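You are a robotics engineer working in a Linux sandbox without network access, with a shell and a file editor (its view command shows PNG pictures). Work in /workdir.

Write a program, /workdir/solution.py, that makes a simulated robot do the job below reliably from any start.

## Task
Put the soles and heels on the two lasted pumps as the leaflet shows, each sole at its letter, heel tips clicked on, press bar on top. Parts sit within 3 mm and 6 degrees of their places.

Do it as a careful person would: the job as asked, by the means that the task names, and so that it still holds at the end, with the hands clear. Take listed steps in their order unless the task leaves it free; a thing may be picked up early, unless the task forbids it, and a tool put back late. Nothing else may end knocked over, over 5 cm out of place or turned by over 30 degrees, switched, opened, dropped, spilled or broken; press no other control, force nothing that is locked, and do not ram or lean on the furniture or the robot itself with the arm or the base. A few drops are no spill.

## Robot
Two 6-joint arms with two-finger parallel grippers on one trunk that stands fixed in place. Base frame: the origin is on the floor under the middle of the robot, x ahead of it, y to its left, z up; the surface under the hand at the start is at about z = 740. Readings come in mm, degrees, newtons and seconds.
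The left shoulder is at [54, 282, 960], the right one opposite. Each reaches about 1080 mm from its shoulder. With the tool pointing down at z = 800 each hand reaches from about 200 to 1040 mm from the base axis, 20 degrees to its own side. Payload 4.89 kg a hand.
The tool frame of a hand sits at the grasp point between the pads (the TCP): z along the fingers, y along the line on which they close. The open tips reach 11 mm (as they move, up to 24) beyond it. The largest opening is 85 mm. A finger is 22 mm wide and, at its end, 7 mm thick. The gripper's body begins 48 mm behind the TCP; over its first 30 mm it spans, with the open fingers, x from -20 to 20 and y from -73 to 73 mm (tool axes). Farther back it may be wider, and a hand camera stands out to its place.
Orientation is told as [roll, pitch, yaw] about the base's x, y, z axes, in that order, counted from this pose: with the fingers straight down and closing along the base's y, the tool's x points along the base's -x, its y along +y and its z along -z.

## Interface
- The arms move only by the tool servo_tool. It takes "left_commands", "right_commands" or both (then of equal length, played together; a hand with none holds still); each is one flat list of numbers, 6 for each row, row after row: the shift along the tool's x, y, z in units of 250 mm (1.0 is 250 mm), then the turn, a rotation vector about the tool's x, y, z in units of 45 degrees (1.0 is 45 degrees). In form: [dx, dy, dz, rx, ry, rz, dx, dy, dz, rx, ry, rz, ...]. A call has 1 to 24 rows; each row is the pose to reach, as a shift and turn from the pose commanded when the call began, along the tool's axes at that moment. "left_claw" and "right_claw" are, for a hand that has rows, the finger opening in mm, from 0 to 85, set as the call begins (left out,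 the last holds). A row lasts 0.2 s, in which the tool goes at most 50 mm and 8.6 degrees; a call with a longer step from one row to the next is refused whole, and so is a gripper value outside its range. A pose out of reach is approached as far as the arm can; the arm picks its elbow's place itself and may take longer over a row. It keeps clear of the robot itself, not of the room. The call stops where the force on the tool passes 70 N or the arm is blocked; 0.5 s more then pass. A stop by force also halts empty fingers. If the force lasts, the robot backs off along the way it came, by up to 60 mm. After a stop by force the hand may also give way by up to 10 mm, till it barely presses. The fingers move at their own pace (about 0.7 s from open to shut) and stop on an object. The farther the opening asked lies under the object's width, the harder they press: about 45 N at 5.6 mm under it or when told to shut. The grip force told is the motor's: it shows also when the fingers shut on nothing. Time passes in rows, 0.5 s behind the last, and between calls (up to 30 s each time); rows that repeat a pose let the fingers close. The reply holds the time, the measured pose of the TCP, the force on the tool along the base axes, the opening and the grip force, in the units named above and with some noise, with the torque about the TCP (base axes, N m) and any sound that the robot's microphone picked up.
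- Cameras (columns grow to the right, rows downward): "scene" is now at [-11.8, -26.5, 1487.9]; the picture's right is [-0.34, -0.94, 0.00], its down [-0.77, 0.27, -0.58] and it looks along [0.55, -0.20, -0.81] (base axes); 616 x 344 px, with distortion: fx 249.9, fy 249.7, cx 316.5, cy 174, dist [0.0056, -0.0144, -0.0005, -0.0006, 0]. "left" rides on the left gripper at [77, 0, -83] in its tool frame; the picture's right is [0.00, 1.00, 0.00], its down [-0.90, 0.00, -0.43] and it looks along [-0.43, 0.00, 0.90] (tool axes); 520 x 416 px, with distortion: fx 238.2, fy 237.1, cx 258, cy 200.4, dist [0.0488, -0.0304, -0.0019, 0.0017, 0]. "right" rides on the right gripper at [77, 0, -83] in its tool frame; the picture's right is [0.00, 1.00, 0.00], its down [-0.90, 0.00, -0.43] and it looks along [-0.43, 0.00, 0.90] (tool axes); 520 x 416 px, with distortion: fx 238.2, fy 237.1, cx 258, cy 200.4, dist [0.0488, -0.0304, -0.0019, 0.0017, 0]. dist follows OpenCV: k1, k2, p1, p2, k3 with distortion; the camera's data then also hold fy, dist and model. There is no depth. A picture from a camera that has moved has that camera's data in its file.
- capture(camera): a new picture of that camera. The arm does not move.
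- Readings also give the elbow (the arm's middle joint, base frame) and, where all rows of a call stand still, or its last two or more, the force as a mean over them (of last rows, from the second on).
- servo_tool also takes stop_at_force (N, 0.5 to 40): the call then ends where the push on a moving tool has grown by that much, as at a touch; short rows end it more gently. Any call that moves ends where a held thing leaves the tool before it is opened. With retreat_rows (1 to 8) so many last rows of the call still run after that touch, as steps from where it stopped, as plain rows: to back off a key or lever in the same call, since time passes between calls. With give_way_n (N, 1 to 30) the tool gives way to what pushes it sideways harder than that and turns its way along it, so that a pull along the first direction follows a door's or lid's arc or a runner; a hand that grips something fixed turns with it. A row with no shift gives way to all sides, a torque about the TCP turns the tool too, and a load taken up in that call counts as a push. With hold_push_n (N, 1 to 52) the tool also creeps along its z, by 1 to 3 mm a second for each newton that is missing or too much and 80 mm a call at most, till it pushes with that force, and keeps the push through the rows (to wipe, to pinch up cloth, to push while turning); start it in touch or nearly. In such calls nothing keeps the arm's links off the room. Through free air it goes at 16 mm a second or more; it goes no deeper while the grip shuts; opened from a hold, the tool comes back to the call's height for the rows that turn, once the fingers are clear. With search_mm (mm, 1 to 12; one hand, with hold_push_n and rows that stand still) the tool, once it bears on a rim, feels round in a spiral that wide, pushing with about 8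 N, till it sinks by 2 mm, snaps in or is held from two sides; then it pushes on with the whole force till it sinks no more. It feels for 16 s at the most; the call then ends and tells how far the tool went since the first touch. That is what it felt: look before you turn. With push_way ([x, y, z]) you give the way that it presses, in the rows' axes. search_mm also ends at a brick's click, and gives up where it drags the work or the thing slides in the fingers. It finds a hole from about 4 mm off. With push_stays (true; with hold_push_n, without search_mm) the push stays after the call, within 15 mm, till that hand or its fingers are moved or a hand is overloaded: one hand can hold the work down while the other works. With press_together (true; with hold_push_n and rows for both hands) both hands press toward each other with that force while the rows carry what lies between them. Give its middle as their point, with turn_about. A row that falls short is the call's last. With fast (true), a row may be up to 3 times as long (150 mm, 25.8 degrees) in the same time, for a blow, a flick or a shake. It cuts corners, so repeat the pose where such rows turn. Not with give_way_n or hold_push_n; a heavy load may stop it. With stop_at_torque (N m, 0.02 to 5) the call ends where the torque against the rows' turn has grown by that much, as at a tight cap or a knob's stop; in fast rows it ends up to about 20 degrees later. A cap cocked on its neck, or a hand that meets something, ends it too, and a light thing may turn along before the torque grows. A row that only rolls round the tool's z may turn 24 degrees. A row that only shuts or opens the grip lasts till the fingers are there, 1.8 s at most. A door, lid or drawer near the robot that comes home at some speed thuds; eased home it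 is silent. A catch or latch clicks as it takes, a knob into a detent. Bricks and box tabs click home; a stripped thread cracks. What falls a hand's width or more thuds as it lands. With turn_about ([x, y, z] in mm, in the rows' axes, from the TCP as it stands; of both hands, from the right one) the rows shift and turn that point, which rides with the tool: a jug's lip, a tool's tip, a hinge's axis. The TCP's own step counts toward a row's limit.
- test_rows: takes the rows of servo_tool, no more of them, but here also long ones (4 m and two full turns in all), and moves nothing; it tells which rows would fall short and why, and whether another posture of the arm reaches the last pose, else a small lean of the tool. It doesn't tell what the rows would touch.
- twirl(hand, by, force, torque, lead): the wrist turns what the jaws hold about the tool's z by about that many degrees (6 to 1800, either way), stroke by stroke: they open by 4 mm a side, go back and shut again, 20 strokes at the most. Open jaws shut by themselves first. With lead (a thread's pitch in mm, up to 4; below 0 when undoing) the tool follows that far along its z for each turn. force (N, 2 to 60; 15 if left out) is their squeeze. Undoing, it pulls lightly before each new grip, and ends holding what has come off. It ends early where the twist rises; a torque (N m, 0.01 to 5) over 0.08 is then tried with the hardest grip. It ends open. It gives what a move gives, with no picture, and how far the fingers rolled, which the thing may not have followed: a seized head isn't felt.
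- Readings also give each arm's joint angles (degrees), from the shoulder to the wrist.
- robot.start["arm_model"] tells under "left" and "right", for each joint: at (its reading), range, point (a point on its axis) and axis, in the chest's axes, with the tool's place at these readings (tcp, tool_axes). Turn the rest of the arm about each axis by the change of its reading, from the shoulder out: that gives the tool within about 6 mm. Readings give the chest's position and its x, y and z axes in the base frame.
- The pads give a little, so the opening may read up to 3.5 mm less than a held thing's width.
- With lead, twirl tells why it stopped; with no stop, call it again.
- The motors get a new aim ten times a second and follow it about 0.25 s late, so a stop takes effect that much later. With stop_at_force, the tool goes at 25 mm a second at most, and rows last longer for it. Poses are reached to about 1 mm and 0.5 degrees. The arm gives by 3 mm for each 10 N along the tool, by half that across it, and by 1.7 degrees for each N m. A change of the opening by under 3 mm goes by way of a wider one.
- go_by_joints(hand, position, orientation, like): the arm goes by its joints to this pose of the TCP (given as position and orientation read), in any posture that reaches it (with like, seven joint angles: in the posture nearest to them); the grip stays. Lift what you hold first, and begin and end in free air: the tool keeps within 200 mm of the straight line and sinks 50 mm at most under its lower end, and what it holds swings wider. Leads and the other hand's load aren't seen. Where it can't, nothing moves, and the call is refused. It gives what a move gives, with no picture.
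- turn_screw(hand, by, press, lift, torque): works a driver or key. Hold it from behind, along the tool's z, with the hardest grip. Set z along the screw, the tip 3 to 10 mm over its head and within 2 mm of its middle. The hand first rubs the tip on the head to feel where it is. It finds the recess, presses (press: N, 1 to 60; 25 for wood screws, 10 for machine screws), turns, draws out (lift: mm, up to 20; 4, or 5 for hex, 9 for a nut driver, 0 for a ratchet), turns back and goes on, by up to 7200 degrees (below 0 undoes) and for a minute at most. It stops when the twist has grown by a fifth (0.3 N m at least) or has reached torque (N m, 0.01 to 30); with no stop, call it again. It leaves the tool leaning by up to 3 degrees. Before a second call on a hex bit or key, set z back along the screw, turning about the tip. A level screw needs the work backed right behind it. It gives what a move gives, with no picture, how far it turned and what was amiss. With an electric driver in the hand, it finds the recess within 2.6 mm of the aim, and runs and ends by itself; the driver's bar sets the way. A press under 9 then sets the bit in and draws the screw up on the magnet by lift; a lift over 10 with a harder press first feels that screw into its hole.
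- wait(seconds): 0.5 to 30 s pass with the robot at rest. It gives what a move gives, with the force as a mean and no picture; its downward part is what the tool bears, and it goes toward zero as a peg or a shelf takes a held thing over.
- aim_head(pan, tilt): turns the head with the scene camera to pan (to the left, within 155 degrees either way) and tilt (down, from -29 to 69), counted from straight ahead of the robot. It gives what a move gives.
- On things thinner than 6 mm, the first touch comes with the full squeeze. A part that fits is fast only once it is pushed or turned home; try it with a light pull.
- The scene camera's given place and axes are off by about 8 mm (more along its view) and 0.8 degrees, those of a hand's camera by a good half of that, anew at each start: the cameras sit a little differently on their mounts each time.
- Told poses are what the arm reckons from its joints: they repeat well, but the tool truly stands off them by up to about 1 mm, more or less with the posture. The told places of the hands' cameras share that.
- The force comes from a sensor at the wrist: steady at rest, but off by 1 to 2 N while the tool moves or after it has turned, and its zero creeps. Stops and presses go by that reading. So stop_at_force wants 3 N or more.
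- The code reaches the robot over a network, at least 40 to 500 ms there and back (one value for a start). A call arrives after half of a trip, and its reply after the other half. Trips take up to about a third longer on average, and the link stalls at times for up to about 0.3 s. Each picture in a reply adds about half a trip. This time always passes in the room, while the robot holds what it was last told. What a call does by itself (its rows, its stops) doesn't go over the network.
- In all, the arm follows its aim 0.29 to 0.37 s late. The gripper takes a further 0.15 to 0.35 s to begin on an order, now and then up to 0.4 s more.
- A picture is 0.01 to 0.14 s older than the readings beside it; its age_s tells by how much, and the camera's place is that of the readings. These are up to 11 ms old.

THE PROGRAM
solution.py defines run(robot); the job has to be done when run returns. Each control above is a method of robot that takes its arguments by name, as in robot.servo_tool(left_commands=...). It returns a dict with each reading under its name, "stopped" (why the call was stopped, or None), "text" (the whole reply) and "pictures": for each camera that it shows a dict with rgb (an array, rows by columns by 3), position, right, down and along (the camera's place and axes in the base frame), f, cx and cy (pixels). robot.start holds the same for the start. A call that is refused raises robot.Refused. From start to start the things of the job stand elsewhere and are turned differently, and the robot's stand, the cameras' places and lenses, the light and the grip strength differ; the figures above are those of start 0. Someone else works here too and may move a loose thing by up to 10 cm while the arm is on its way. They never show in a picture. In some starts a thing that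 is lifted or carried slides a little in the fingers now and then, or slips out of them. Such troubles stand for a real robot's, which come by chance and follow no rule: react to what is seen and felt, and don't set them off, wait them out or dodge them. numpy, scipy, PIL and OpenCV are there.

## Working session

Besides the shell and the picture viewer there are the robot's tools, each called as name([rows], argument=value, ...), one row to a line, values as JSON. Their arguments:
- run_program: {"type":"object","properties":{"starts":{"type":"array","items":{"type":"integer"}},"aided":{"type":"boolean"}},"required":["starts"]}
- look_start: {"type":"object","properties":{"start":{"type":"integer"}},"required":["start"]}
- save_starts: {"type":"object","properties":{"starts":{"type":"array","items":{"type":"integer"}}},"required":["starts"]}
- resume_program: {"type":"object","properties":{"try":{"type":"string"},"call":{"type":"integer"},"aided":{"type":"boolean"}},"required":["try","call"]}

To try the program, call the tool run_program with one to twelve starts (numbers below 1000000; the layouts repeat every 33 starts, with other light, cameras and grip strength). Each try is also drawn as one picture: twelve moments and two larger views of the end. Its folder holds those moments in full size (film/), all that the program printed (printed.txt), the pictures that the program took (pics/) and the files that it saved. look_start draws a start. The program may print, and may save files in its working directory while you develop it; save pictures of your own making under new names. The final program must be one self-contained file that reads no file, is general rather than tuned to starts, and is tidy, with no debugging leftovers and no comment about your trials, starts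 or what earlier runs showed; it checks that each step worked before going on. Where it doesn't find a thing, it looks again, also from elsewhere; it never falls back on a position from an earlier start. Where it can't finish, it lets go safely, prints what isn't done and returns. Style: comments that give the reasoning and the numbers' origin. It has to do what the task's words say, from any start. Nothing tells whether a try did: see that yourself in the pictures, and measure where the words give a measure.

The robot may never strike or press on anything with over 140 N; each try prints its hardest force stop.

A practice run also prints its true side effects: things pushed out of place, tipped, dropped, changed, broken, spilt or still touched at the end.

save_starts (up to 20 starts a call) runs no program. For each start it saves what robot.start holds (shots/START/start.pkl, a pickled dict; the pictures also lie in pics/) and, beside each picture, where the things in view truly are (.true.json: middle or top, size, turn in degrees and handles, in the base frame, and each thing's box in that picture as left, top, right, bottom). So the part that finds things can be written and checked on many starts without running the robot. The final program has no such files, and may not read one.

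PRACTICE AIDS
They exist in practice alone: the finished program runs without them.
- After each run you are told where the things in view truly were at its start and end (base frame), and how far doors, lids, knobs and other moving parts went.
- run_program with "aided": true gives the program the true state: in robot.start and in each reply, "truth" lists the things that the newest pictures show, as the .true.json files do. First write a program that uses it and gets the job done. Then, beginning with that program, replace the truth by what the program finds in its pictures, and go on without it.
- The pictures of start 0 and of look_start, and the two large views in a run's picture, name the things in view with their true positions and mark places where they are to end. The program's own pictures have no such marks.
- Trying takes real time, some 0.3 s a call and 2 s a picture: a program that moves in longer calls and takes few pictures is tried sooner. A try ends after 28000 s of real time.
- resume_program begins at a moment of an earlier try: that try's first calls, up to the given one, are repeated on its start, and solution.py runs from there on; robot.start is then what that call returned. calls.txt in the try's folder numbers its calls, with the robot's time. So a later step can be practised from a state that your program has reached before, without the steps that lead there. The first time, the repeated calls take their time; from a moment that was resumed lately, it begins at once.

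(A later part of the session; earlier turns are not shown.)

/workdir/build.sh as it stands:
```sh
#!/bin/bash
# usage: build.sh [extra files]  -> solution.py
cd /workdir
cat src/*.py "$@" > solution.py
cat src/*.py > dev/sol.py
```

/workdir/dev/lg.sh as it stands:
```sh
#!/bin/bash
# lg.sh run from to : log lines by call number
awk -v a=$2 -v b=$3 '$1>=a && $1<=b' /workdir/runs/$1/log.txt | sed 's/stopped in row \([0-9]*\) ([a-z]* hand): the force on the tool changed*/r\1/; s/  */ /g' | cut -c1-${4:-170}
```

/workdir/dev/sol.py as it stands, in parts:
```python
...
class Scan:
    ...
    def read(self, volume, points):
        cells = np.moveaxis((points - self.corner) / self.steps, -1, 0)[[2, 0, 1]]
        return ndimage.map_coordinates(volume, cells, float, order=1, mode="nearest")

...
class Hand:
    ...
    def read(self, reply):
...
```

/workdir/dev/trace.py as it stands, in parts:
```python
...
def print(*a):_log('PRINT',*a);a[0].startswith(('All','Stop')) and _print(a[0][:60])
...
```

```bash
cd /workdir; cat src/d_vision.py
```

```text
# ------------------------------------------------------------------------------------------------
# The gripper's shape, in the tool frame
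# ------------------------------------------------------------------------------------------------

def finger_reach(opening):
    """How far the tips stand beyond the TCP: they swing on 57.5 mm links (checked by touch)."""
    return np.sqrt(57.5 ** 2 - (opening / 2 - 5.5) ** 2) - 32.8


def gripper_blocks(opening):
    """Pads, finger backs, links and palm: each a half width in x and a convex outline in (y, z)."""
    y, z = opening / 2, finger_reach(opening)
    elbow = np.array([63 + 0.11 * opening, -64 - 0.33 * opening])
    half = [(11, [(y, z), (y + 7.5, z), (y + 7.5, z - 38), (y, z - 38)]),
            (9, [(y + 7, z - 7), (y + 13.5, z - 7), (y + 14, z - 38), (y + 7, z - 38)]),
            (15, [(y + 2, z - 37), (y + 32, z - 45), elbow, elbow - [22, 8]]),
            (19.5, [(y + 1, z - 39), (y + 14, z - 39), (20, -82), (6, -82)]),
            (19.5, [(0, -48), (16, -48), (43, -85), (0, -100)])]
    return [(x, np.array(outline, float) * [side, 1]) for x, outline in half for side in (1, -1)]


def block_points(half_width, outline, spacing):
    rim = np.vstack([np.linspace(a, b, int(np.ceil(np.linalg.norm(b - a) / spacing)), endpoint=False)
                     for a, b in zip(outline, np.roll(outline, -1, 0))])
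    across = np.linspace(-half_width, half_width, int(np.ceil(2 * half_width / spacing)) + 1)
    return np.c_[np.repeat(across, len(rim)), np.tile(rim, (len(across), 1))]


@functools.lru_cache(64)
def finger_points(opening):
    return np.vstack([block_points(*block, 7.6) for block in gripper_blocks(opening)[:4]])


@functools.lru_cache(64)
def body_points(opening):
    """Links, palm, the camera, and the box on the gripper's back."""
    camera = block_points(19, rectangle(-21, 21, -113, -83), 21) + [82, 0, 0]
    box = block_points(13, rectangle(-17, 17, -123, -85), 26) + [-44, 0, 0]
    return np.vstack([block_points(*block, 15) for block in gripper_blocks(opening)[4:6]]
                     + [block_points(*block, 20) for block in gripper_blocks(opening)[6:]] + [camera, box])


# ------------------------------------------------------------------------------------------------
# Pictures, and fitting a shape's edges to them
# ------------------------------------------------------------------------------------------------

# A hand camera's nominal right, down and along axes and place, in the tool frame.
MOUNT = shift(76.75, 0, -83) @ turn([0, -25.5, 0]) @ turn([0, 0, 90])
# The middle of what it sees beside the fingers, and the turns of the tool that aim this downward.
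GAZE = unit([-0.25, 0, 1])
VIEWS = np.array([turn([slant * np.cos(bearing), slant * np.sin(bearing), 0]) @ turn([180, 0, 0])
                  @ turn([0, 0, roll]) @ turn(swing(GAZE, UP))
                  for slant in range(0, 51, 10) for bearing in np.radians(range(0, 360 if slant else 1, 30))
                  for roll in range(0, 360, 30)])
# Brightness and two colour differences. Shadows change mostly the first, so colour counts for more.
OPPONENT = np.float32([[0.3, 0.55, 0.15], [1, -1, 0], [0.45, 0.45, -0.9]])
# Colours as measured against the bench's green, which takes out light and colour cast:
# log(red / green), log(blue / green), their scatter, and the range of log(brightness).
COLOURS = {"green": (0, 0, 0.05, 0.06, -2, 1), "steel": (0.19, 0.13, 0.06, 0.06, -0.45, 2),
           "black": (0.22, 0.12, 0.06, 0.07, -2, -0.6), "cork": (0.52, -0.35, 0.04, 0.05, -0.7, 0.4),
           "leather": (0.44, -0.25, 0.05, 0.05, -0.5, 2), "board": (0.4, -0.23, 0.08, 0.08, -0.9, 2),
           "maroon": (1.1, 0.37, 0.3, 0.15, -2.5, -0.3), "brass": (0.39, -0.62, 0.07, 0.17, -0.9, 2),
           "pine": (0.29, -0.08, 0.06, 0.07, -0.6, 2), "yellow": (0.42, -0.6, 0.08, 0.22, -0.7, 2)}
# Edge samples of a shape, where a picture shows them, and how much each of them tells.
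Edges = collections.namedtuple("Edges", "points pixels normal outward trust clear")
# The fine pattern on a face, and how well the views of it agree.
Grain = collections.namedtuple("Grain", "pattern agreement")


def sample(image, pixels):
    return cv2.remap(image, np.float32(pixels), None, cv2.INTER_LINEAR)


class Picture:
    def __init__(self, data, hand=None):
        self.rgb, self.hand = data["rgb"], hand
        self.lens = (data["f"], data.get("fy", data["f"]), data["cx"], data["cy"], *data.get("dist", [0] * 5)[:4])
        self.told = shift(data["position"])
        left, _, right = np.linalg.svd(np.array([data["right"], data["down"], data["along"]], float).T)
        self.told[:3, :3] = left @ right
        self.free = np.ones(self.rgb.shape[:2], np.uint8)
        if hand:
            # The camera's axes are told more finely than the tool's, but its place has an offset
            # of its own, so that is taken from the tool's reading.
            self.tool = self.told @ inverse(MOUNT)
            self.tool[:3, 3] = hand.pose[:3, 3]
            self.told = shift(-hand.offset) @ self.tool @ MOUNT
            self.opening = hand.opening
            self.mask_gripper()
            some = self.rgb[::4, ::4].reshape(-1, 3) + 2.0
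            bench = (some[:, 1] > np.maximum(1.06 * some[:, 0], 1.02 * some[:, 2])) & (np.abs(some[:, 1] - 145) < 95)
            if bench.mean() > 0.05:
                hand.greens.append(np.median(some[bench], 0))
        self.opponent = self.rgb.astype(np.float32) @ OPPONENT.T

    @property
    def pose(self):
        return shift(self.hand.offset) @ self.told @ self.hand.mount_error if self.hand else self.told

    def project(self, points, pose=None):
        pose = self.pose if pose is None else pose
        c = (points - pose[:3, 3]) @ pose[:3, :3]
        depth = np.maximum(c[..., 2], 1.0)
        x, y = c[..., 0] / depth, c[..., 1] / depth
        fx, fy, cx, cy, k1, k2, p1, p2 = self.lens
        r2 = x * x + y * y
        fade = np.minimum(1, 2.2 / (r2 + 1e-9))  # the lens model folds back beyond the corners
        radial = 1 + r2 * fade * (k1 + k2 * r2 * fade)
        return np.stack([cx + fx * (x * radial + fade * (2 * p1 * x * y + p2 * (r2 + 2 * x * x))),
                         cy + fy * (y * radial + fade * (2 * p2 * x * y + p1 * (r2 + 2 * y * y)))], -1)

    def blot(self, mask, points, margin=2):
        """Clear the picture of the points' convex hull, as far as it is before the camera, from a mask."""
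        depth = (points - self.pose[:3, 3]) @ self.pose[:3, 2] - 10
        front, back = depth > 0, depth <= 0
        if not front.any():
            return
        share = (depth[front, None] / (depth[front, None] - depth[back]))[..., None]
        cuts = points[front, None] * (1 - share) + points[back] * share
        hull = cv2.convexHull(np.int32(self.project(np.vstack([points[front], *cuts])) + 0.5))
        cv2.fillConvexPoly(mask, hull, 0)
        cv2.polylines(mask, [hull], True, 0, 2 * margin + 1)

    def mask_gripper(self):
        self.free[:] = 0
        self.free[5:-5, 5:-5] = 1
        tool = shift(self.hand.offset) @ self.told @ inverse(MOUNT)
        for block in gripper_blocks(self.opening):
            self.blot(self.free, apply(tool, block_points(*block, 40)), 4)

    def past_shoes(self, jig, jig_pose):
        """The mask of where the bench can be seen past the gripper, the shoes and the leaflet."""
        mask = self.free.copy()
        for shoe in jig.shoes:
            x = shoe.outline[:, 0]
            for low, high in ((-30, 42), (42, 90), (90, 220)):
                part = shoe.outline[(x >= low) & (x <= high)]
                under = np.maximum(shoe.bottom(part[:, 0]), shoe.top(part[:, 0]) - 45)
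                self.blot(mask, apply(jig_pose, np.vstack([np.c_[part, shoe.top(part[:, 0])], np.c_[part, under]])))
        self.blot(mask, apply(jig_pose, [(x, y, z) for x, z in ((250, 22), (250, 40), (410, 22), (410, 325))
                                         for y in (-222, 222)]))
        return mask

    def likeness(self, colour):
        """How much each pixel is of that colour, from 0 to 1."""
        if colour == "line":
            blue = np.log(cv2.GaussianBlur(np.float32(self.rgb[..., 2]), (0, 0), 0.8) + 10)
            ridge = cv2.morphologyEx(blue, cv2.MORPH_TOPHAT, cv2.getStructuringElement(cv2.MORPH_ELLIPSE, (7, 7)))
            return cv2.dilate(ridge ** 3 / (ridge ** 3 + 0.1 ** 3), np.ones((3, 3)))
        redness, blueness, red_scatter, blue_scatter, darkest, lightest = COLOURS[colour]
        bench = np.float32(np.median(self.hand.greens, 0))
        red, green, blue = np.moveaxis(np.log((cv2.GaussianBlur(self.rgb, (0, 0), 0.6) + np.float32(2)) / bench), 2, 0)
        # In glare red and green run into their limit; blue is the last to do so.
        limit = np.log(252 / bench)
        due_green = np.minimum(blue - blueness, limit[1])
        due_red = np.minimum(blue - blueness + redness, limit[0])
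        off = (((red - green - due_red + due_green) / red_scatter) ** 2 + ((green - due_green) / blue_scatter) ** 2
               + ((green - np.clip(green, darkest, lightest)) / 0.1) ** 2)
        return 1 / (1 + (off / 3) ** 2)

    def shows(self, pixels, mask=None):
        mask = self.free if mask is None else mask
        i = np.clip(pixels + 0.5, 0, np.array(mask.shape[::-1]) - 1).astype(int)
        return mask[i[..., 1], i[..., 0]] > 0

    def find_edges(self, edges, pose, reach, mask=None):
        """Look up to `reach` pixels to each side of the edge samples that ought to show."""
        camera = self.pose
        points = apply(pose, edges[:, 0])
        pixels = self.project(points, camera)
        along, outward, wall = (self.project(apply(pose, edges[:, 0] + edges[:, k]), camera) - pixels
                                for k in (1, 3, 4))
        along = unit(along)
        normal = along[:, ::-1] * [-1, 1]
        outward, wall = np.sign(np.sum(outward * normal, 1)), np.abs(np.sum(wall * normal, 1))
        eye = unit(camera[:3, 3] - points) @ pose[:3, :3]
        face, side = np.sum(eye * edges[:, 2], 1), np.sum(eye * edges[:, 3], 1)
        inner = np.sum(edges[:, 2] * edges[:, 4], 1) > 0
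        seen = np.where(inner, (face > 0.2) & (side > 0), (face > 0.2) | (side > 0.1)) & self.shows(pixels, mask)
        # A side wall under 3.5 pixels high blurs into one edge, somewhere between its two rims.
        # The crease atop a higher one is faint, and must not be mistaken for the outline below it.
        merged = (side > 0) & (wall < 3.5)
        crease = (face > 0) & (side > 0) & ~merged
        seen &= ~crease | (wall > 1.6 * reach)
        trust = np.where(merged, 0.5 / (1 + wall ** 2), np.where(crease, 0.6, 1.0))
        points, pixels, along, normal, outward, trust = (
            a[seen] for a in (edges[:, 0], pixels, along, normal, outward * ~crease, trust))
        if not len(points):
            return Edges(points, pixels, normal, outward, trust, trust)
        steps = np.arange(-reach - 3, reach + 3.1, 0.5)
        line = pixels[:, None] + steps[:, None] * normal[:, None]
        profile = sum(cv2.remap(self.opponent, np.float32(line + k * along[:, None]), None, cv2.INTER_CUBIC,
                                borderMode=cv2.BORDER_REPLICATE) for k in (-0.8, 0.8))
        slope = np.linalg.norm(ndimage.gaussian_filter1d(profile, 1.4, axis=1, order=1), axis=2)[:, 5:-5]
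        before, here, after = slope[:, :-2], slope[:, 1:-1], slope[:, 2:]
        steps = steps[6:-6]
        merit = ((here > before) & (here >= after) & self.shows(line[:, 6:-6], mask)) * here / (here + 12)
        merit = merit * np.exp(-1.1 * (steps / reach) ** 2)
        best = np.arange(len(points)), merit.argmax(1)
        before, here, after = before[best], here[best], after[best]
        offset = steps[best[1]] + np.clip(0.25 * (before - after) / np.minimum(before - 2 * here + after, -1e-6), -1, 1)
        clear = (merit[best] > 0) * here ** 2 / (here ** 2 + 3.5 ** 2)  # noise is about 1.5 levels a pixel
        return Edges(points, pixels + offset[:, None] * normal, normal, outward, trust, clear)

    def misfit(self, found, pose, camera=None):
        """By how many pixels the edge samples, in this pose, miss the edges found."""
        return np.sum((self.project(apply(pose, found.points), camera) - found.pixels) * found.normal, 1)


def nudged(pose, step, centre):
    """The pose shifted along and turned about its own axes, the turn about a point of its own."""
    return pose @ shift(step[:3]) @ turn(step[3:6], centre)


def solve(errors, guess, spread, weight, scale):
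    """One robust Gauss-Newton step; the unknowns are expected within `spread` of zero."""
    error = errors(guess)
    slopes = np.array([(errors(guess + 1e-3 * e) - error) / 1e-3 for e in np.eye(len(guess))]).T
    step = np.zeros(len(guess))
    for round_ in range(5):
        width = scale * (2 if round_ == 0 else 1)
        w = weight / (1 + ((error + slopes @ step) / width) ** 2) ** 2
        step = -np.linalg.solve(slopes.T @ (slopes * w[:, None]) + np.diag(spread ** -2.0),
                                slopes.T @ (w * error) + guess * spread ** -2.0)
    return guess + step, error + slopes @ step


def fit(kind, pose, pictures, reaches=(4, 2.5, 1.5, 1.5), spread=(10,) * 6, masks=None, pivot=None, start=(0,) * 6):
    """Refine a pose. Also gives the share of the edges in view that lie on an edge of the pictures.

    Blur makes light things look larger and dark ones smaller. So that this isn't taken for their
    distance, the outline may grow or shrink: that is the seventh unknown, in pixels.
    """
    step, share, pivot = np.r_[start, 0.0], 0.0, kind.centre if pivot is None else pivot
    cameras = [picture.pose for picture in pictures]
    for reach in reaches:
        now = nudged(pose, step, pivot)
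        found = [picture.find_edges(kind.edges, now, reach, mask)
                 for picture, mask in zip(pictures, masks or [None] * len(pictures))]
        joined = Edges(*map(np.concatenate, zip(*found)))

        def errors(x):
            moved = nudged(pose, x, pivot)
            return x[6] * joined.outward + np.concatenate(
                [picture.misfit(edges, moved, camera) for picture, edges, camera in zip(pictures, found, cameras)])

        if joined.trust.sum() < 10:
            return pose, 0.0
        step, error = solve(errors, step, np.r_[spread, 0.7], joined.trust * joined.clear, reach / 2.5)
        share = float(np.sum(joined.trust * joined.clear * (np.abs(error) < 0.8)) / joined.trust.sum())
    return nudged(pose, step, pivot), share


def support(edges, pose, pictures, masks=None):
    """The share of the edges in view that lie on an edge of the pictures."""
    on_edge = in_view = 0.0
    for picture, mask in zip(pictures, masks or [None] * len(pictures)):
        found = picture.find_edges(edges, pose, 1.5, mask)
        on_edge += np.sum(found.trust * found.clear * (np.abs(picture.misfit(found, pose)) < 0.8))
        in_view += found.trust.sum()
    return on_edge / max(in_view, 1)


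def oversize(kind, pose, pictures):
    """By how many per cent the upper face is larger than its kind's, from views along one line.

    Only the rim's far side counts, where no side wall shows, and nothing in glare, which swells it.
    """
    def scaled(x):
        return nudged(pose, x, kind.centre) @ np.diag([1 + x[6] / 100, 1 + x[6] / 100, 1, 1])

    def errors(x):
        return np.concatenate([picture.misfit(edges, scaled(x)) for picture, edges in zip(pictures, found)])

    step, glares = np.zeros(7), [cv2.dilate(picture.rgb[..., 0], np.ones((5, 5))) >= 245 for picture in pictures]
    for reach in (4, 2.5, 1.5, 1.5):
        found = [picture.find_edges(kind.rim, scaled(step), reach) for picture in pictures]
        weight = np.concatenate([edges.clear * (edges.trust == 1) * ~picture.shows(edges.pixels, glare)
                                 for picture, edges, glare in zip(pictures, found, glares)])
        step, _ = solve(errors, step, np.full(7, 10.0), weight, reach / 2.5)
    return step[6]


def correlation(a, b):
    """Of two patterns, at the best shift of up to two cells."""
    return float(cv2.matchTemplate(a, b[2:-2, 2:-2], cv2.TM_CCORR_NORMED).max())


def grain_of(kind, pose, pictures):
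    """The pattern on the upper face in half-mm cells: coarser than the noise, finer than the shading."""
    body, patterns = kind.body, []
    x, y = np.mgrid[body.low[0]:body.high[0]:0.5, body.low[1]:body.high[1]:0.5]
    points = np.stack([x, y, body.top(x)], -1)
    inside = np.float32(body.across(points) < -3)
    for picture in pictures:
        light = np.log(sample(picture.opponent, picture.project(apply(pose, points)))[..., 0] + 2) * inside
        fine, coarse = (cv2.GaussianBlur(light, (0, 0), blur) / (cv2.GaussianBlur(inside, (0, 0), blur) + 1e-6)
                        for blur in (1.4, 5))
        pattern = (fine - coarse) * inside
        # Capped, so that the edge of a shadow doesn't outweigh all the rest.
        patterns.append(np.float32(np.tanh(pattern / (2 * np.median(np.abs(pattern[inside > 0])) + 1e-4))))
    return Grain(sum(patterns), correlation(sum(patterns[::2]), sum(patterns[1::2])))


def spot_jig(picture, jig, guess, reach, step):
    """Search for the maroon shoes with their pale grooves and pockets. Gives the pose and its score."""
    red, green, blue = np.moveaxis(picture.rgb + np.float32(3), 2, 0)
    maroon = cv2.GaussianBlur(np.float32((red > 1.55 * green) & (blue > 0.9 * green) & (red > 30)), (0, 0), 1)
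    layers = np.dstack([maroon, 1 - maroon, np.ones_like(maroon)]) * picture.free[..., None]
    for headings in ((-8, -4, 0, 4, 8), (-2, -1, 0, 1, 2)):
        moves = np.mgrid[-reach:reach + 0.1:step, -reach:reach + 0.1:step, 0:1].reshape(3, -1).T
        trials = []
        for heading in headings:
            pose = guess @ turn([0, 0, heading], jig.centre)
            on, off = (sample(layers, picture.project(apply(pose, p) + moves[:, None])).mean(1)
                       for p in (jig.maroon, jig.pale))
            merit = on[:, 0] / np.maximum(on[:, 2], 0.8) * off[:, 1] / np.maximum(off[:, 2], 0.8)
            trials.append((shift(moves[merit.argmax()]) @ pose, merit.max()))
        guess, score = max(trials, key=lambda trial: trial[1])
        reach, step = step, step / 4
    return guess, score


def calibrate(hand, pictures, jig, guess):
    """Find how the hand's camera sits on its mount, from views of the jig with the wrist turned.

    Gives the jig's pose as this arm reckons it, and the edges' support.
    """
    spotted = [(picture, *spot_jig(picture, jig, guess, 48, 4)) for picture in pictures]
    views = [(picture, pose) for picture, pose, score in spotted if score > 0.6]
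    if len(views) < 2:
        return guess, 0.0
    # Mount: twice the stated scatter. Jig: anywhere near, but flat on the bench.
    spread = np.array([6, 6, 6, 1, 1, 1, 20, 20, 0.7, 0.1, 0.1, 3], float)
    guess, step = views[0][1], np.zeros(12)
    for reach in (6, 5, 4, 2.5, 1.5, 1.5):
        found = []
        for picture, pose in views:
            high = jig.edges[:, 0, 2] > -50
            found += [(picture, picture.find_edges(jig.edges[high], pose, reach)),
                      (picture, picture.find_edges(jig.edges[~high], pose, reach, picture.past_shoes(jig, pose)))]

        def errors(x):
            mount, moved = shift(x[:3]) @ turn(x[3:6]), nudged(guess, x[6:], jig.centre)
            return np.concatenate([picture.misfit(edges, moved, picture.told @ mount) for picture, edges in found])

        trust, clear = np.hstack([(edges.trust, edges.clear) for _, edges in found])
        for scale in (20, 6, 2) if reach == 6 else (reach / 2.5,):
            step, error = solve(errors, step, spread, trust * clear, scale)
        hand.mount_error = shift(step[:3]) @ turn(step[3:6])
        views = [(picture, nudged(guess, step[6:], jig.centre)) for picture in pictures]
    return views[0][1], float(np.sum(trust * clear * (np.abs(error) < 0.8)) / trust.sum())
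```

```bash
cd /workdir; sed -n 80,200p src/e_scan.py; cat dev/f3.py; bash dev/lg.sh 037_start362 280 330 | cut -c1-200
```

```text
        def mean(points, channels):
            total = np.zeros((rows, columns), np.int16)
            cells = np.round((points - [0, 0, 3]) / [4, 4, self.LAYER]).astype(int) + [pad, pad, 0]
            for (i, j, layer), channel in zip(cells.tolist(), channels):
                total += maps[min(max(layer, 0), self.LAYERS - 1), channel, i:i + rows, j:j + columns]
            return total * np.float32(0.002 / len(points))

        rim, face, found = thinned(kind.rim, 28), thinned(kind.face, 12), []
        for rest, lowest in itertools.product(kind.rests, (0,) if kind.colour == "board" else (0, 7, 14)):
            for heading in np.linspace(0, 360, int(kind.radius * 1.2), endpoint=False):
                pose = flat([0, 0, lowest - apply(rest, kind.skin)[:, 2].min()], heading) @ rest
                pose[:2, 3] -= apply(pose, kind.centre)[:2]
                along = rim[:, 1] @ pose[:2, :3].T
                points, ways = apply(pose, rim[:, 0]), np.arctan2(along[:, 0], -along[:, 1]) * 8 / np.pi
                ways = np.round(ways).astype(int) % 8
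                # Both sides have to match, or any straight edge would get half the score.
                scores = np.sqrt(mean(points[:14], ways[:14]) * mean(points[14:], ways[14:]))
                scores *= 0.4 + 0.6 * mean(apply(pose, face), itertools.repeat(8))
                for _ in range(2):
                    _, best, _, (j, i) = cv2.minMaxLoc(scores)
                    found.append((best, shift(*self.corner[:2] + [4 * i, 4 * j], self.floor) @ pose))
                    cv2.circle(scores, (j, i), 6, 0, -1)
        return sorted(found, key=lambda item: -item[0])

    def polish(self, kind, pose):
        """Climb to the best score nearby, with ever smaller random changes of all six coordinates."""
        random = np.random.default_rng(0)
        half = (kind.body.high - kind.body.low) / 2
        usual = np.r_[2, 2, 3, np.degrees([2.5 / half[1], 3.5 / half[0], 2.5 / half[0]])]
        if kind.colour == "board":
            usual[2:5] = 0
        for size in (1.3, 1, 1, 0.7, 0.5, 0.35, 0.25):
            steps = random.normal(size=(120, 6)) * usual * size * (random.random((120, 6)) < 0.6)
            steps[0] = 0
            poses = np.tile(np.eye(4), (len(steps), 1, 1))
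            poses[:, :3, :3] = Rotation.from_rotvec(steps[:, 3:], degrees=True).as_matrix()
            poses[:, :3, 3] = steps[:, :3] + kind.centre - poses[:, :3, :3] @ kind.centre
            poses = pose @ poses
            poses[:, 2, 3] = np.maximum(poses[:, 2, 3], self.floor - (poses[:, 2, :3] @ kind.skin.T).min(1))
            scores = self.score(kind, poses)
            pose = poses[scores.argmax()]
        return scores.max(), pose

    def verify(self, kind, pose, tilt=10):
        """Fit the shape to the pictures that show it best, and rate it by edges, marks and colour."""
        face = apply(pose, kind.face)
        ratings = [picture.shows(picture.project(face), mask).mean() * unit(picture.pose[:3, 3] - face[0])[2]
                   / np.linalg.norm(picture.pose[:3, 3] - face[0]) for picture, mask in zip(self.pictures, self.masks)]
        best = [i for i in np.argsort(ratings)[::-1][:5] if ratings[i] >= 0.3 * max(ratings)]
        pictures, masks = [self.pictures[i] for i in best], [self.masks[i] for i in best]
        spread = (10, 10, 0.5, 0.1, 0.1, 10) if kind.colour == "board" else (10, 10, 10, tilt, tilt, 10)
        pose, merit = fit(kind, pose, pictures, (3, 2, 1.5, 1.5), spread, masks)
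        if len(kind.marks):
            merit *= 0.6 + 0.4 * min(support(kind.marks, pose, pictures, masks) / 0.7, 1)
        if kind is TIP and support(np.vstack(hole_rims(TIP.body.high[2])), pose, pictures, masks) > 0.4:
            merit *= 0.7  # its sockets show, so it is on its back
        colour = self.read(self.tints[kind.colour], apply(pose, kind.face)).mean() / 100
        sunk = self.floor - apply(pose, kind.skin)[:, 2].min()  # a flatter look-alike fits only there
        return Thing(kind, pose, merit * min(0.3 + colour, 1) * np.interp(sunk, (3, 10), (1, 0.7)))

    def candidates(self, kind, places=4):
        return sorted((thing for guise in kind.guises for thing in self.sightings(guise, places)),
                      key=lambda thing: -thing.merit)

    def sightings(self, kind, places):
        """The likeliest few places of the kind, each with its rival ways of lying there."""
        groups = []
        for score, pose in self.sweep(kind):
            if score < 0.25:
                break
            group = next((g for g in groups if gap(g[0][1], pose, kind.centre)[0] < 0.6 * kind.radius), None)
            if group is None and len(groups) < places:
                groups.append([(score, pose)])
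            elif group and len(group) < 8 and score > 0.75 * group[0][0]:
                apart = np.array([np.abs(apply(p - pose, kind.skin)).max() for _, p in group])
                if apart.min() > 9 and np.sum(apart < 0.5 * kind.radius) < 3:
                    group.append((score, pose))
        found = []
        for group in groups:
            rivals = [self.polish(kind, pose) for _, pose in group]
            enough = max(0.15, 0.75 * max(score for score, _ in rivals))
            found += [self.verify(kind, pose) for score, pose in rivals if score >= enough]
        return found

    def clutter(self, known):
        """Whatever else hides the bench from all views, as boxes as high as it could be."""
        hidden = (self.tints["green"] < 15) & (self.seen > 0.3) & self.indoors
        for thing in known:
            plane = np.insert(self.grid, 2, thing.centre[2], -1)
            hidden &= thing.kind.body.across(apply(inverse(thing.pose), plane)) > 10
        count, labels = cv2.connectedComponents(cv2.morphologyEx(np.uint8(hidden[0]), cv2.MORPH_OPEN, np.ones((7, 7))))
        heights, found = np.cumprod(hidden, 0).sum(0) * self.LAYER, []
        for cells in (labels == k for k in range(1, count)):
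            middle, size, heading = cv2.minAreaRect(self.grid[cells])
            height = np.percentile(heights[cells], 80)
            outline = rectangle(-0.5, 0.5, -0.5, 0.5) * np.add(size, 4)
            box = Slab(outline, 0, height + 6 if height < self.LAYERS * self.LAYER else 110)
            found.append(Thing(Kind("clutter", None, [box], spacing=20), flat([*middle, BENCH], heading)))
        return found


"""Plan views of each shoe's bottom, from the last picture that shows shank and cork uncovered; 3 mm band drawn."""
import sys,glob,json,cv2,numpy as np
sys.path.insert(0,'dev');import sol as S
run=sys.argv[1];Js=dict(a.split(':') for a in sys.argv[2:])
K=2.3
xs=np.arange(-35,222,1/K);ys=np.arange(-35,35,1/K)
X,Y=np.meshgrid(xs,ys[::-1])
def proj(c,P):
    v=P-np.array(c['position']);R=np.array([c['right'],c['down'],c['along']]);q=v@R.T
    z=np.maximum(q[...,2],1);a,b=q[...,0]/z,q[...,1]/z;k1,k2,p1,p2,k3=c['dist'];r=np.minimum(a*a+b*b,2.5);g=1+k1*r+k2*r*r
    fx=c.get('f',c.get('fx'))
    return c['cx']+fx*(a*g+2*p1*a*b+p2*(r+2*a*a)),c['cy']+c['fy']*(b*g+p1*(r+2*b*b)+2*p2*a*b),q[...,2]
rows=[]
for s,J in Js.items():
    row=[]
    for side in(1,-1):
        o=np.array([587,float(J)+side*56,835.]);best=None
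        for f in sorted(glob.glob(f'runs/{run}_start{s}/pics/*t.json')):
            n=int(f.split('/')[-1].split('_')[0])
            c=json.load(open(f))
            T=o+np.array([[163,side*6.3,36],[0,18,0],[0,-18,0],[60,15,S.arch(60)],[60,-15,S.arch(60)],[120,side*25,34],[60,0,S.arch(60)]])
            u,v,z=proj(c,T)
            if z.max()>290 or z.min()<60 or u.min()<5 or u.max()>515 or v.min()<5 or v.max()>330:continue
            im=cv2.imread(f[:-4]+'png');px=cv2.blur(im,(3,3))[v.astype(int),u.astype(int)].astype(float)
            red=px[:,2]/(px[:,1]+3)
            if (red[1:6]>1.9).all() and px[0,2]>px[0,0]*1.6:best=(n,c,im)
        t=np.zeros(X.shape+(3,),np.uint8)
        if best:
            n,c,im=best;u,v,z=proj(c,o+np.stack([X,Y+side*4,S.arch(X)],-1))
            t=cv2.remap(im,np.float32(u),np.float32(v),cv2.INTER_CUBIC)
        cv2.putText(t,f"{s}{'LR'[side<0]} #{best and best[0]}",(3,14),0,.5,(0,255,0),1);row.append(t)
    rows.append(np.hstack(row))
for i in range(0,len(rows),6):cv2.imwrite(f'dev/sheet_f3_{i//6}.png',np.vstack(rows[i:i+6]))
284 FACE cork filler now 0.92 ref 0.98 direct 0.10 right H126 
284 VERDICT True cork filler 0.98(419 -140 742)h101 t0
290 close l cork filler 0.93(419 -139 742)h100 t0 
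290 pick l c14.8 tip(-0.0 -5.5 10.1) z(-0.00 -0.87 -0.50) x(-0.0 -0.5 0.9) w46/62 drop None out(0 0 8)
291 play l 1 claw 62 off(0.0 0.0 -0.2) F(1.4 0.3 0.2) w 62.0 
294 play l 10 stop_at_f=6 off(-0.5 -0.6 5.6) F(0.1 -0.5 -1.0) w 62.0 
295 play l 9 stop_at_f=6 off(-0.5 -0.6 13.2) F(0.0 0.0 0.2) w 62.0 
296 PRINT cork filler on pump R: the fingers met something over the cork filler
302 close r cork filler 0.97(419 -140 742)h101 t0 
316 FACE cork filler now 0.93 ref 0.98 direct 0.11 right H126 
316 VERDICT True cork filler 0.97(419 -140 742)h101 t0
316 pick r c15.4 tip(-1.6 -0.2 6.8) z(0.64 0.00 -0.77) x(-0.8 0.0 -0.6) w40/56 drop None out(0 0 8)
317 play r 1 claw 56 off(0.0 -0.1 0.0) F(0.4 -0.1 0.0) w 56.4 
320 play r 10 stop_at_f=6 off(-0.1 0.7 0.0) F(0.1 0.0 0.2) w 56.4 
321 play r 6 stop_at_f=6 off(-0.4 -0.2 -0.7) F(-0.4 0.2 0.2) w 56.4 
322 play r 1 stop_at_f=5 off(-0.5 -0.2 -0.2) F(-0.3 -0.3 0.3) w 56.4 
323 play r 1 claw 30 off(0.3 -0.4 1.5) F(-0.7 -1.0 4.7) w 40.3 
324 LAY_DOWN
324 spot (339.8 118.6 762.8)(-73.7 87.8 53.5) tilt 108
326 play r 6 stop_at_f=5 off(-0.2 0.2 0.2) F(0.2 0.2 0.5) w 40.3 part(-6.0 0.3 -1.8)(0.2 0.1 0.1)
327 play r 5 stop_at_f=5 off(-0.2 0.2 0.1) F(-0.1 0.2 -0.7) w 40.3 part(-0.2 0.3 0.0)(0.2 0.1 0.1)
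328 play r 1 claw 48 off(-0.1 0.0 0.0) F(0.5 -0.1 -0.8) w 48.8 part(-0.2 0.2 0.0)(-0.3 0.1 -0.1)
```

```bash
cd /workdir; cat > dev/h5.py <<'E'
"""outcome of toppling releases of shanks"""
import glob,re
for f in sorted(glob.glob('runs/0[2-3]*/log.txt')):
    L=open(f).read().split('\n');close=pick=spot=None
    for l in L:
        if ' close ' in l:
            if spot and close and 'shank' in close and 'shank' in l:
                t0=int(re.search(r' t(\d+)',close)[1]);t1=int(re.search(r' t(\d+)',l)[1])
                if t0>45:print(f[5:17],t0,'->',t1,re.search(r'c[\d.]+ tip\(.*?\) z\(.*?\)',pick)[0],spot.split('spot')[1])
            close=l;spot=None
        if ' pick ' in l:pick=l
        if ' spot ' in l and 'PRINT' not in l:spot=l
E
python dev/h5.py; bash dev/lg.sh 037_start351 173 215 | grep "close\|pick\|spot"
```

```text
020_start109 94 -> 21 c8.9 tip(19.7 -3.1 -0.5) z(-0.36 0.86 0.37)  (375.6 -564.2 787.4)(-92.2 -15.8 47.1)
022_start142 94 -> 93 c9.0 tip(19.7 -3.1 -0.5) z(-0.36 0.86 0.37)  (375.6 -564.2 787.4)(-92.2 -15.8 47.1)
022_start142 93 -> 93 c1.1 tip(-8.0 -5.5 1.0) z(0.00 -1.00 0.00)  (392.9 262.2 763.8)(35.9 -12.8 -120.8)
022_start142 93 -> 21 c1.1 tip(10.0 -5.5 1.0) z(0.00 -1.00 0.00)  (375.4 260.0 760.3)(42.9 -25.7 -120.3)
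022_start146 104 -> 91 c1.9 tip(78.5 -3.6 17.9) z(0.16 -0.98 0.08)  (306.8 -58.2 769.8)(41.3 6.6 -44.7)
022_start146 91 -> 93 c1.0 tip(-8.0 -5.5 1.0) z(0.00 -1.00 0.00)  (347.7 -91.2 763.8)(19.9 24.1 15.2)
022_start146 93 -> 21 c1.1 tip(-8.0 -5.5 1.0) z(0.00 -1.00 0.00)  (347.7 -111.2 763.8)(19.9 24.1 15.2)
023_start177 95 -> 84 c10.0 tip(59.4 6.1 6.2) z(0.36 -0.79 0.49)  (426.1 -476.7 787.1)(80.7 -67.1 -91.1)
023_start177 84 -> 21 c1.1 tip(-8.0 -5.5 1.0) z(0.00 -1.00 0.00)  (292.7 -74.9 763.8)(27.1 15.9 -23.8)
023_start186 92 -> 21 c11.5 tip(57.9 -4.6 6.8) z(0.20 0.86 0.47)  (470.5 -399.0 787.4)(44.0 119.2 -127.0)
023_start197 93 -> 21 c8.7 tip(78.5 3.2 17.7) z(0.06 -0.96 0.28)  (458.1 -113.2 787.1)(-0.5 110.6 103.8)
025_start210 95 -> 21 c15.4 tip(58.6 6.0 5.2) z(0.51 -0.70 0.50)  (387.1 62.7 840.3)(81.1 29.5 -119.2) tilt 68
025_start212 105 -> 91 c4.3 tip(74.6 -5.5 16.0) z(-0.00 -1.00 0.00)  (384.6 -140.0 770.0)(21.7 36.2 50.9) tilt 41
025_start212 91 -> 21 c3.0 tip(-8.0 -5.5 1.0) z(0.00 -1.00 0.00)  (347.7 -111.2 766.5)(19.9 24.1 15.2) tilt 31
025_start230 93 -> 21 c16.0 tip(1.5 4.6 -1.2) z(0.50 -0.79 0.35)  (339.6 -25.3 822.2)(9.9 55.9 -18.3) tilt 56
026_start208 95 -> 90 c23.8 tip(99.6 0.4 28.0) z(-0.16 0.91 0.37)  (400.9 -294.5 747.0)(-52.4 -90.7 90.7) tilt 90
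026_start208 90 -> 21 c3.0 tip(-8.0 5.5 1.0) z(0.00 1.00 -0.00)  (405.3 -28.4 766.5)(-35.6 -20.2 139.9) tilt 31
031_start329 92 -> 87 c20.1 tip(0.4 6.7 -3.0) z(0.64 -0.64 0.43)  (352.9 72.4 822.2)(-67.6 24.6 125.8) tilt 56
031_start329 87 -> 91 c4.0 tip(-8.0 -5.5 1.0) z(0.00 -1.00 0.00)  (354.7 -128.4 766.5)(15.6 27.5 34.7) tilt 31
031_start329 91 -> 21 c3.8 tip(14.3 -3.6 1.0) z(0.17 -0.98 0.00)  (418.6 106.6 759.6)(8.6 44.6 88.9) tilt 41
032_start336 92 -> 21 c16.6 tip(1.5 3.9 -2.1) z(0.50 -0.72 0.48)  (318.5 -2.8 822.2)(29.5 51.1 -54.9) tilt 56
032_start337 91 -> 167 c6.4 tip(90.9 0.0 24.2) z(-0.46 -0.87 -0.20)  (373.4 -191.9 745.5)(-18.9 -6.9 -138.9) tilt 15
032_start337 167 -> 21 c8.9 tip(0.4 -0.0 -2.7) z(0.64 0.00 0.77)  (392.5 -317.7 833.0)(39.2 46.7 -73.0) tilt 56
032_start339 158 -> 21 c14.1 tip(0.4 1.6 -0.9) z(0.64 -0.17 0.75)  (347.5 -142.3 832.5)(-48.8 41.0 90.9) tilt 56
032_start339 91 -> 88 c5.2 tip(0.4 1.6 1.0) z(0.64 -0.77 0.00)  (400.0 -293.6 776.2)(-39.4 14.4 135.3) tilt 32
032_start339 92 -> 21 c3.0 tip(-8.0 5.5 1.0) z(0.00 1.00 -0.00)  (407.3 -114.9 766.5)(21.7 37.0 -150.5) tilt 31
036_start326 95 -> 167 c13.3 tip(36.3 2.4 0.1) z(0.33 0.86 0.40)  (421.3 -282.1 852.0)(92.0 33.5 -112.7) tilt 78
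036_start326 167 -> 93 c10.0 tip(0.4 -0.0 -2.7) z(0.64 0.00 0.77)  (392.5 -202.3 833.0)(-39.2 46.7 73.0) tilt 56
036_start326 93 -> 21 c3.1 tip(-8.0 -5.5 1.0) z(0.00 -1.00 0.00)  (312.7 -234.9 766.5)(27.1 15.9 -23.8) tilt 31
036_start333 163 -> 21 c9.4 tip(0.4 -0.0 -2.7) z(0.64 0.00 0.77)  (418.5 -42.8 833.0)(29.5 51.1 -54.9) tilt 56
037_start340 95 -> 90 c24.7 tip(18.4 -5.7 1.0) z(-0.51 0.79 0.33)  (406.9 -53.7 747.0)(-37.9 104.1 -104.1) tilt 90
037_start340 90 -> 21 c3.0 tip(-8.0 5.5 1.0) z(0.00 1.00 -0.00)  (405.3 -28.4 766.5)(-35.6 -20.2 139.9) tilt 31
037_start342 96 -> 21 c14.4 tip(57.8 7.2 7.7) z(0.51 -0.70 0.50)  (337.7 30.6 851.1)(70.2 40.5 -103.1) tilt 68
037_start344 105 -> 92 c4.3 tip(74.6 -5.5 16.0) z(-0.00 -1.00 0.00)  (384.6 -140.0 770.0)(21.7 36.2 50.9) tilt 41
037_start344 92 -> 21 c3.0 tip(-8.0 -5.5 1.0) z(0.00 -1.00 0.00)  (347.7 -111.2 766.5)(19.9 24.1 15.2) tilt 31
037_start351 92 -> 87 c27.7 tip(23.6 -4.1 2.3) z(-0.19 0.82 0.54)  (346.5 -399.9 747.0)(-89.0 15.7 -15.7) tilt 90
037_start351 87 -> 93 c4.1 tip(74.6 5.5 16.0) z(0.00 1.00 -0.00)  (412.8 72.2 770.0)(-37.0 -45.5 157.0) tilt 41
037_start351 93 -> 93 c4.1 tip(49.7 5.5 5.3) z(0.00 1.00 -0.00)  (412.8 72.2 770.0)(-37.0 -45.5 157.0) tilt 41
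037_start351 93 -> 90 c3.1 tip(-8.0 5.5 1.0) z(0.00 1.00 -0.00)  (413.0 107.4 766.5)(30.6 36.0 -169.3) tilt 31
037_start351 90 -> 21 c3.0 tip(-8.0 5.5 1.0) z(0.00 1.00 -0.00)  (413.0 107.4 766.5)(30.6 36.0 -169.3) tilt 31
037_start362 90 -> 21 c17.5 tip(0.4 7.4 0.3) z(0.64 -0.64 0.43)  (367.1 -32.4 822.2)(19.7 54.1 -36.7) tilt 56
173 spot (413.0 107.4 766.5)(30.6 36.0 -169.3) tilt 31
183 close r steel shank 0.95(357 67 747)h151 t90 
183 pick r c3.0 tip(-8.0 5.5 1.0) z(0.00 1.00 -0.00) x(-1.0 0.0 0.0) w2/18 drop None out(0 0 8)
190 spot (413.0 107.4 766.5)(30.6 36.0 -169.3) tilt 31
200 close r steel shank 0.88(362 98 752)h177 t21 
200 pick r c4.3 tip(10.0 0.0 -3.5) z(0.00 0.00 -1.00) x(-1.0 0.0 0.0) w14/30 drop 7.0 out(0 0 8)
```

```bash
cd /workdir; ./build.sh; cp solution.py dev/clean_038.py; rm -rf dev/src_038; cp -r src dev/src_038; python -m py_compile solution.py && awk 'length>120' solution.py | wc -l; grep -n "open(\|pickle\|truth\|imwrite\|TODO" solution.py; tail -18 solution.py
```

```text
0
            with contextlib.suppress(Setback):
                self.move(hand, self.rest_pose(hand), 85)


def run(robot):
    cobbler, steps = Cobbler(robot), leaflet()
    try:
        cobbler.find_jig()
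        cobbler.survey()
        while steps:
            cobbler.do(steps[0])
            del steps[0]
    except Setback as trouble:  # later parts would cover the fault, so the work ends here
        print("Stopped: %s. Not done: %s." % (trouble, ", ".join(step.name for step in steps)))
    else:
        print("All parts are on.")
    if cobbler.jig_pose is not None:
        cobbler.withdraw()
```

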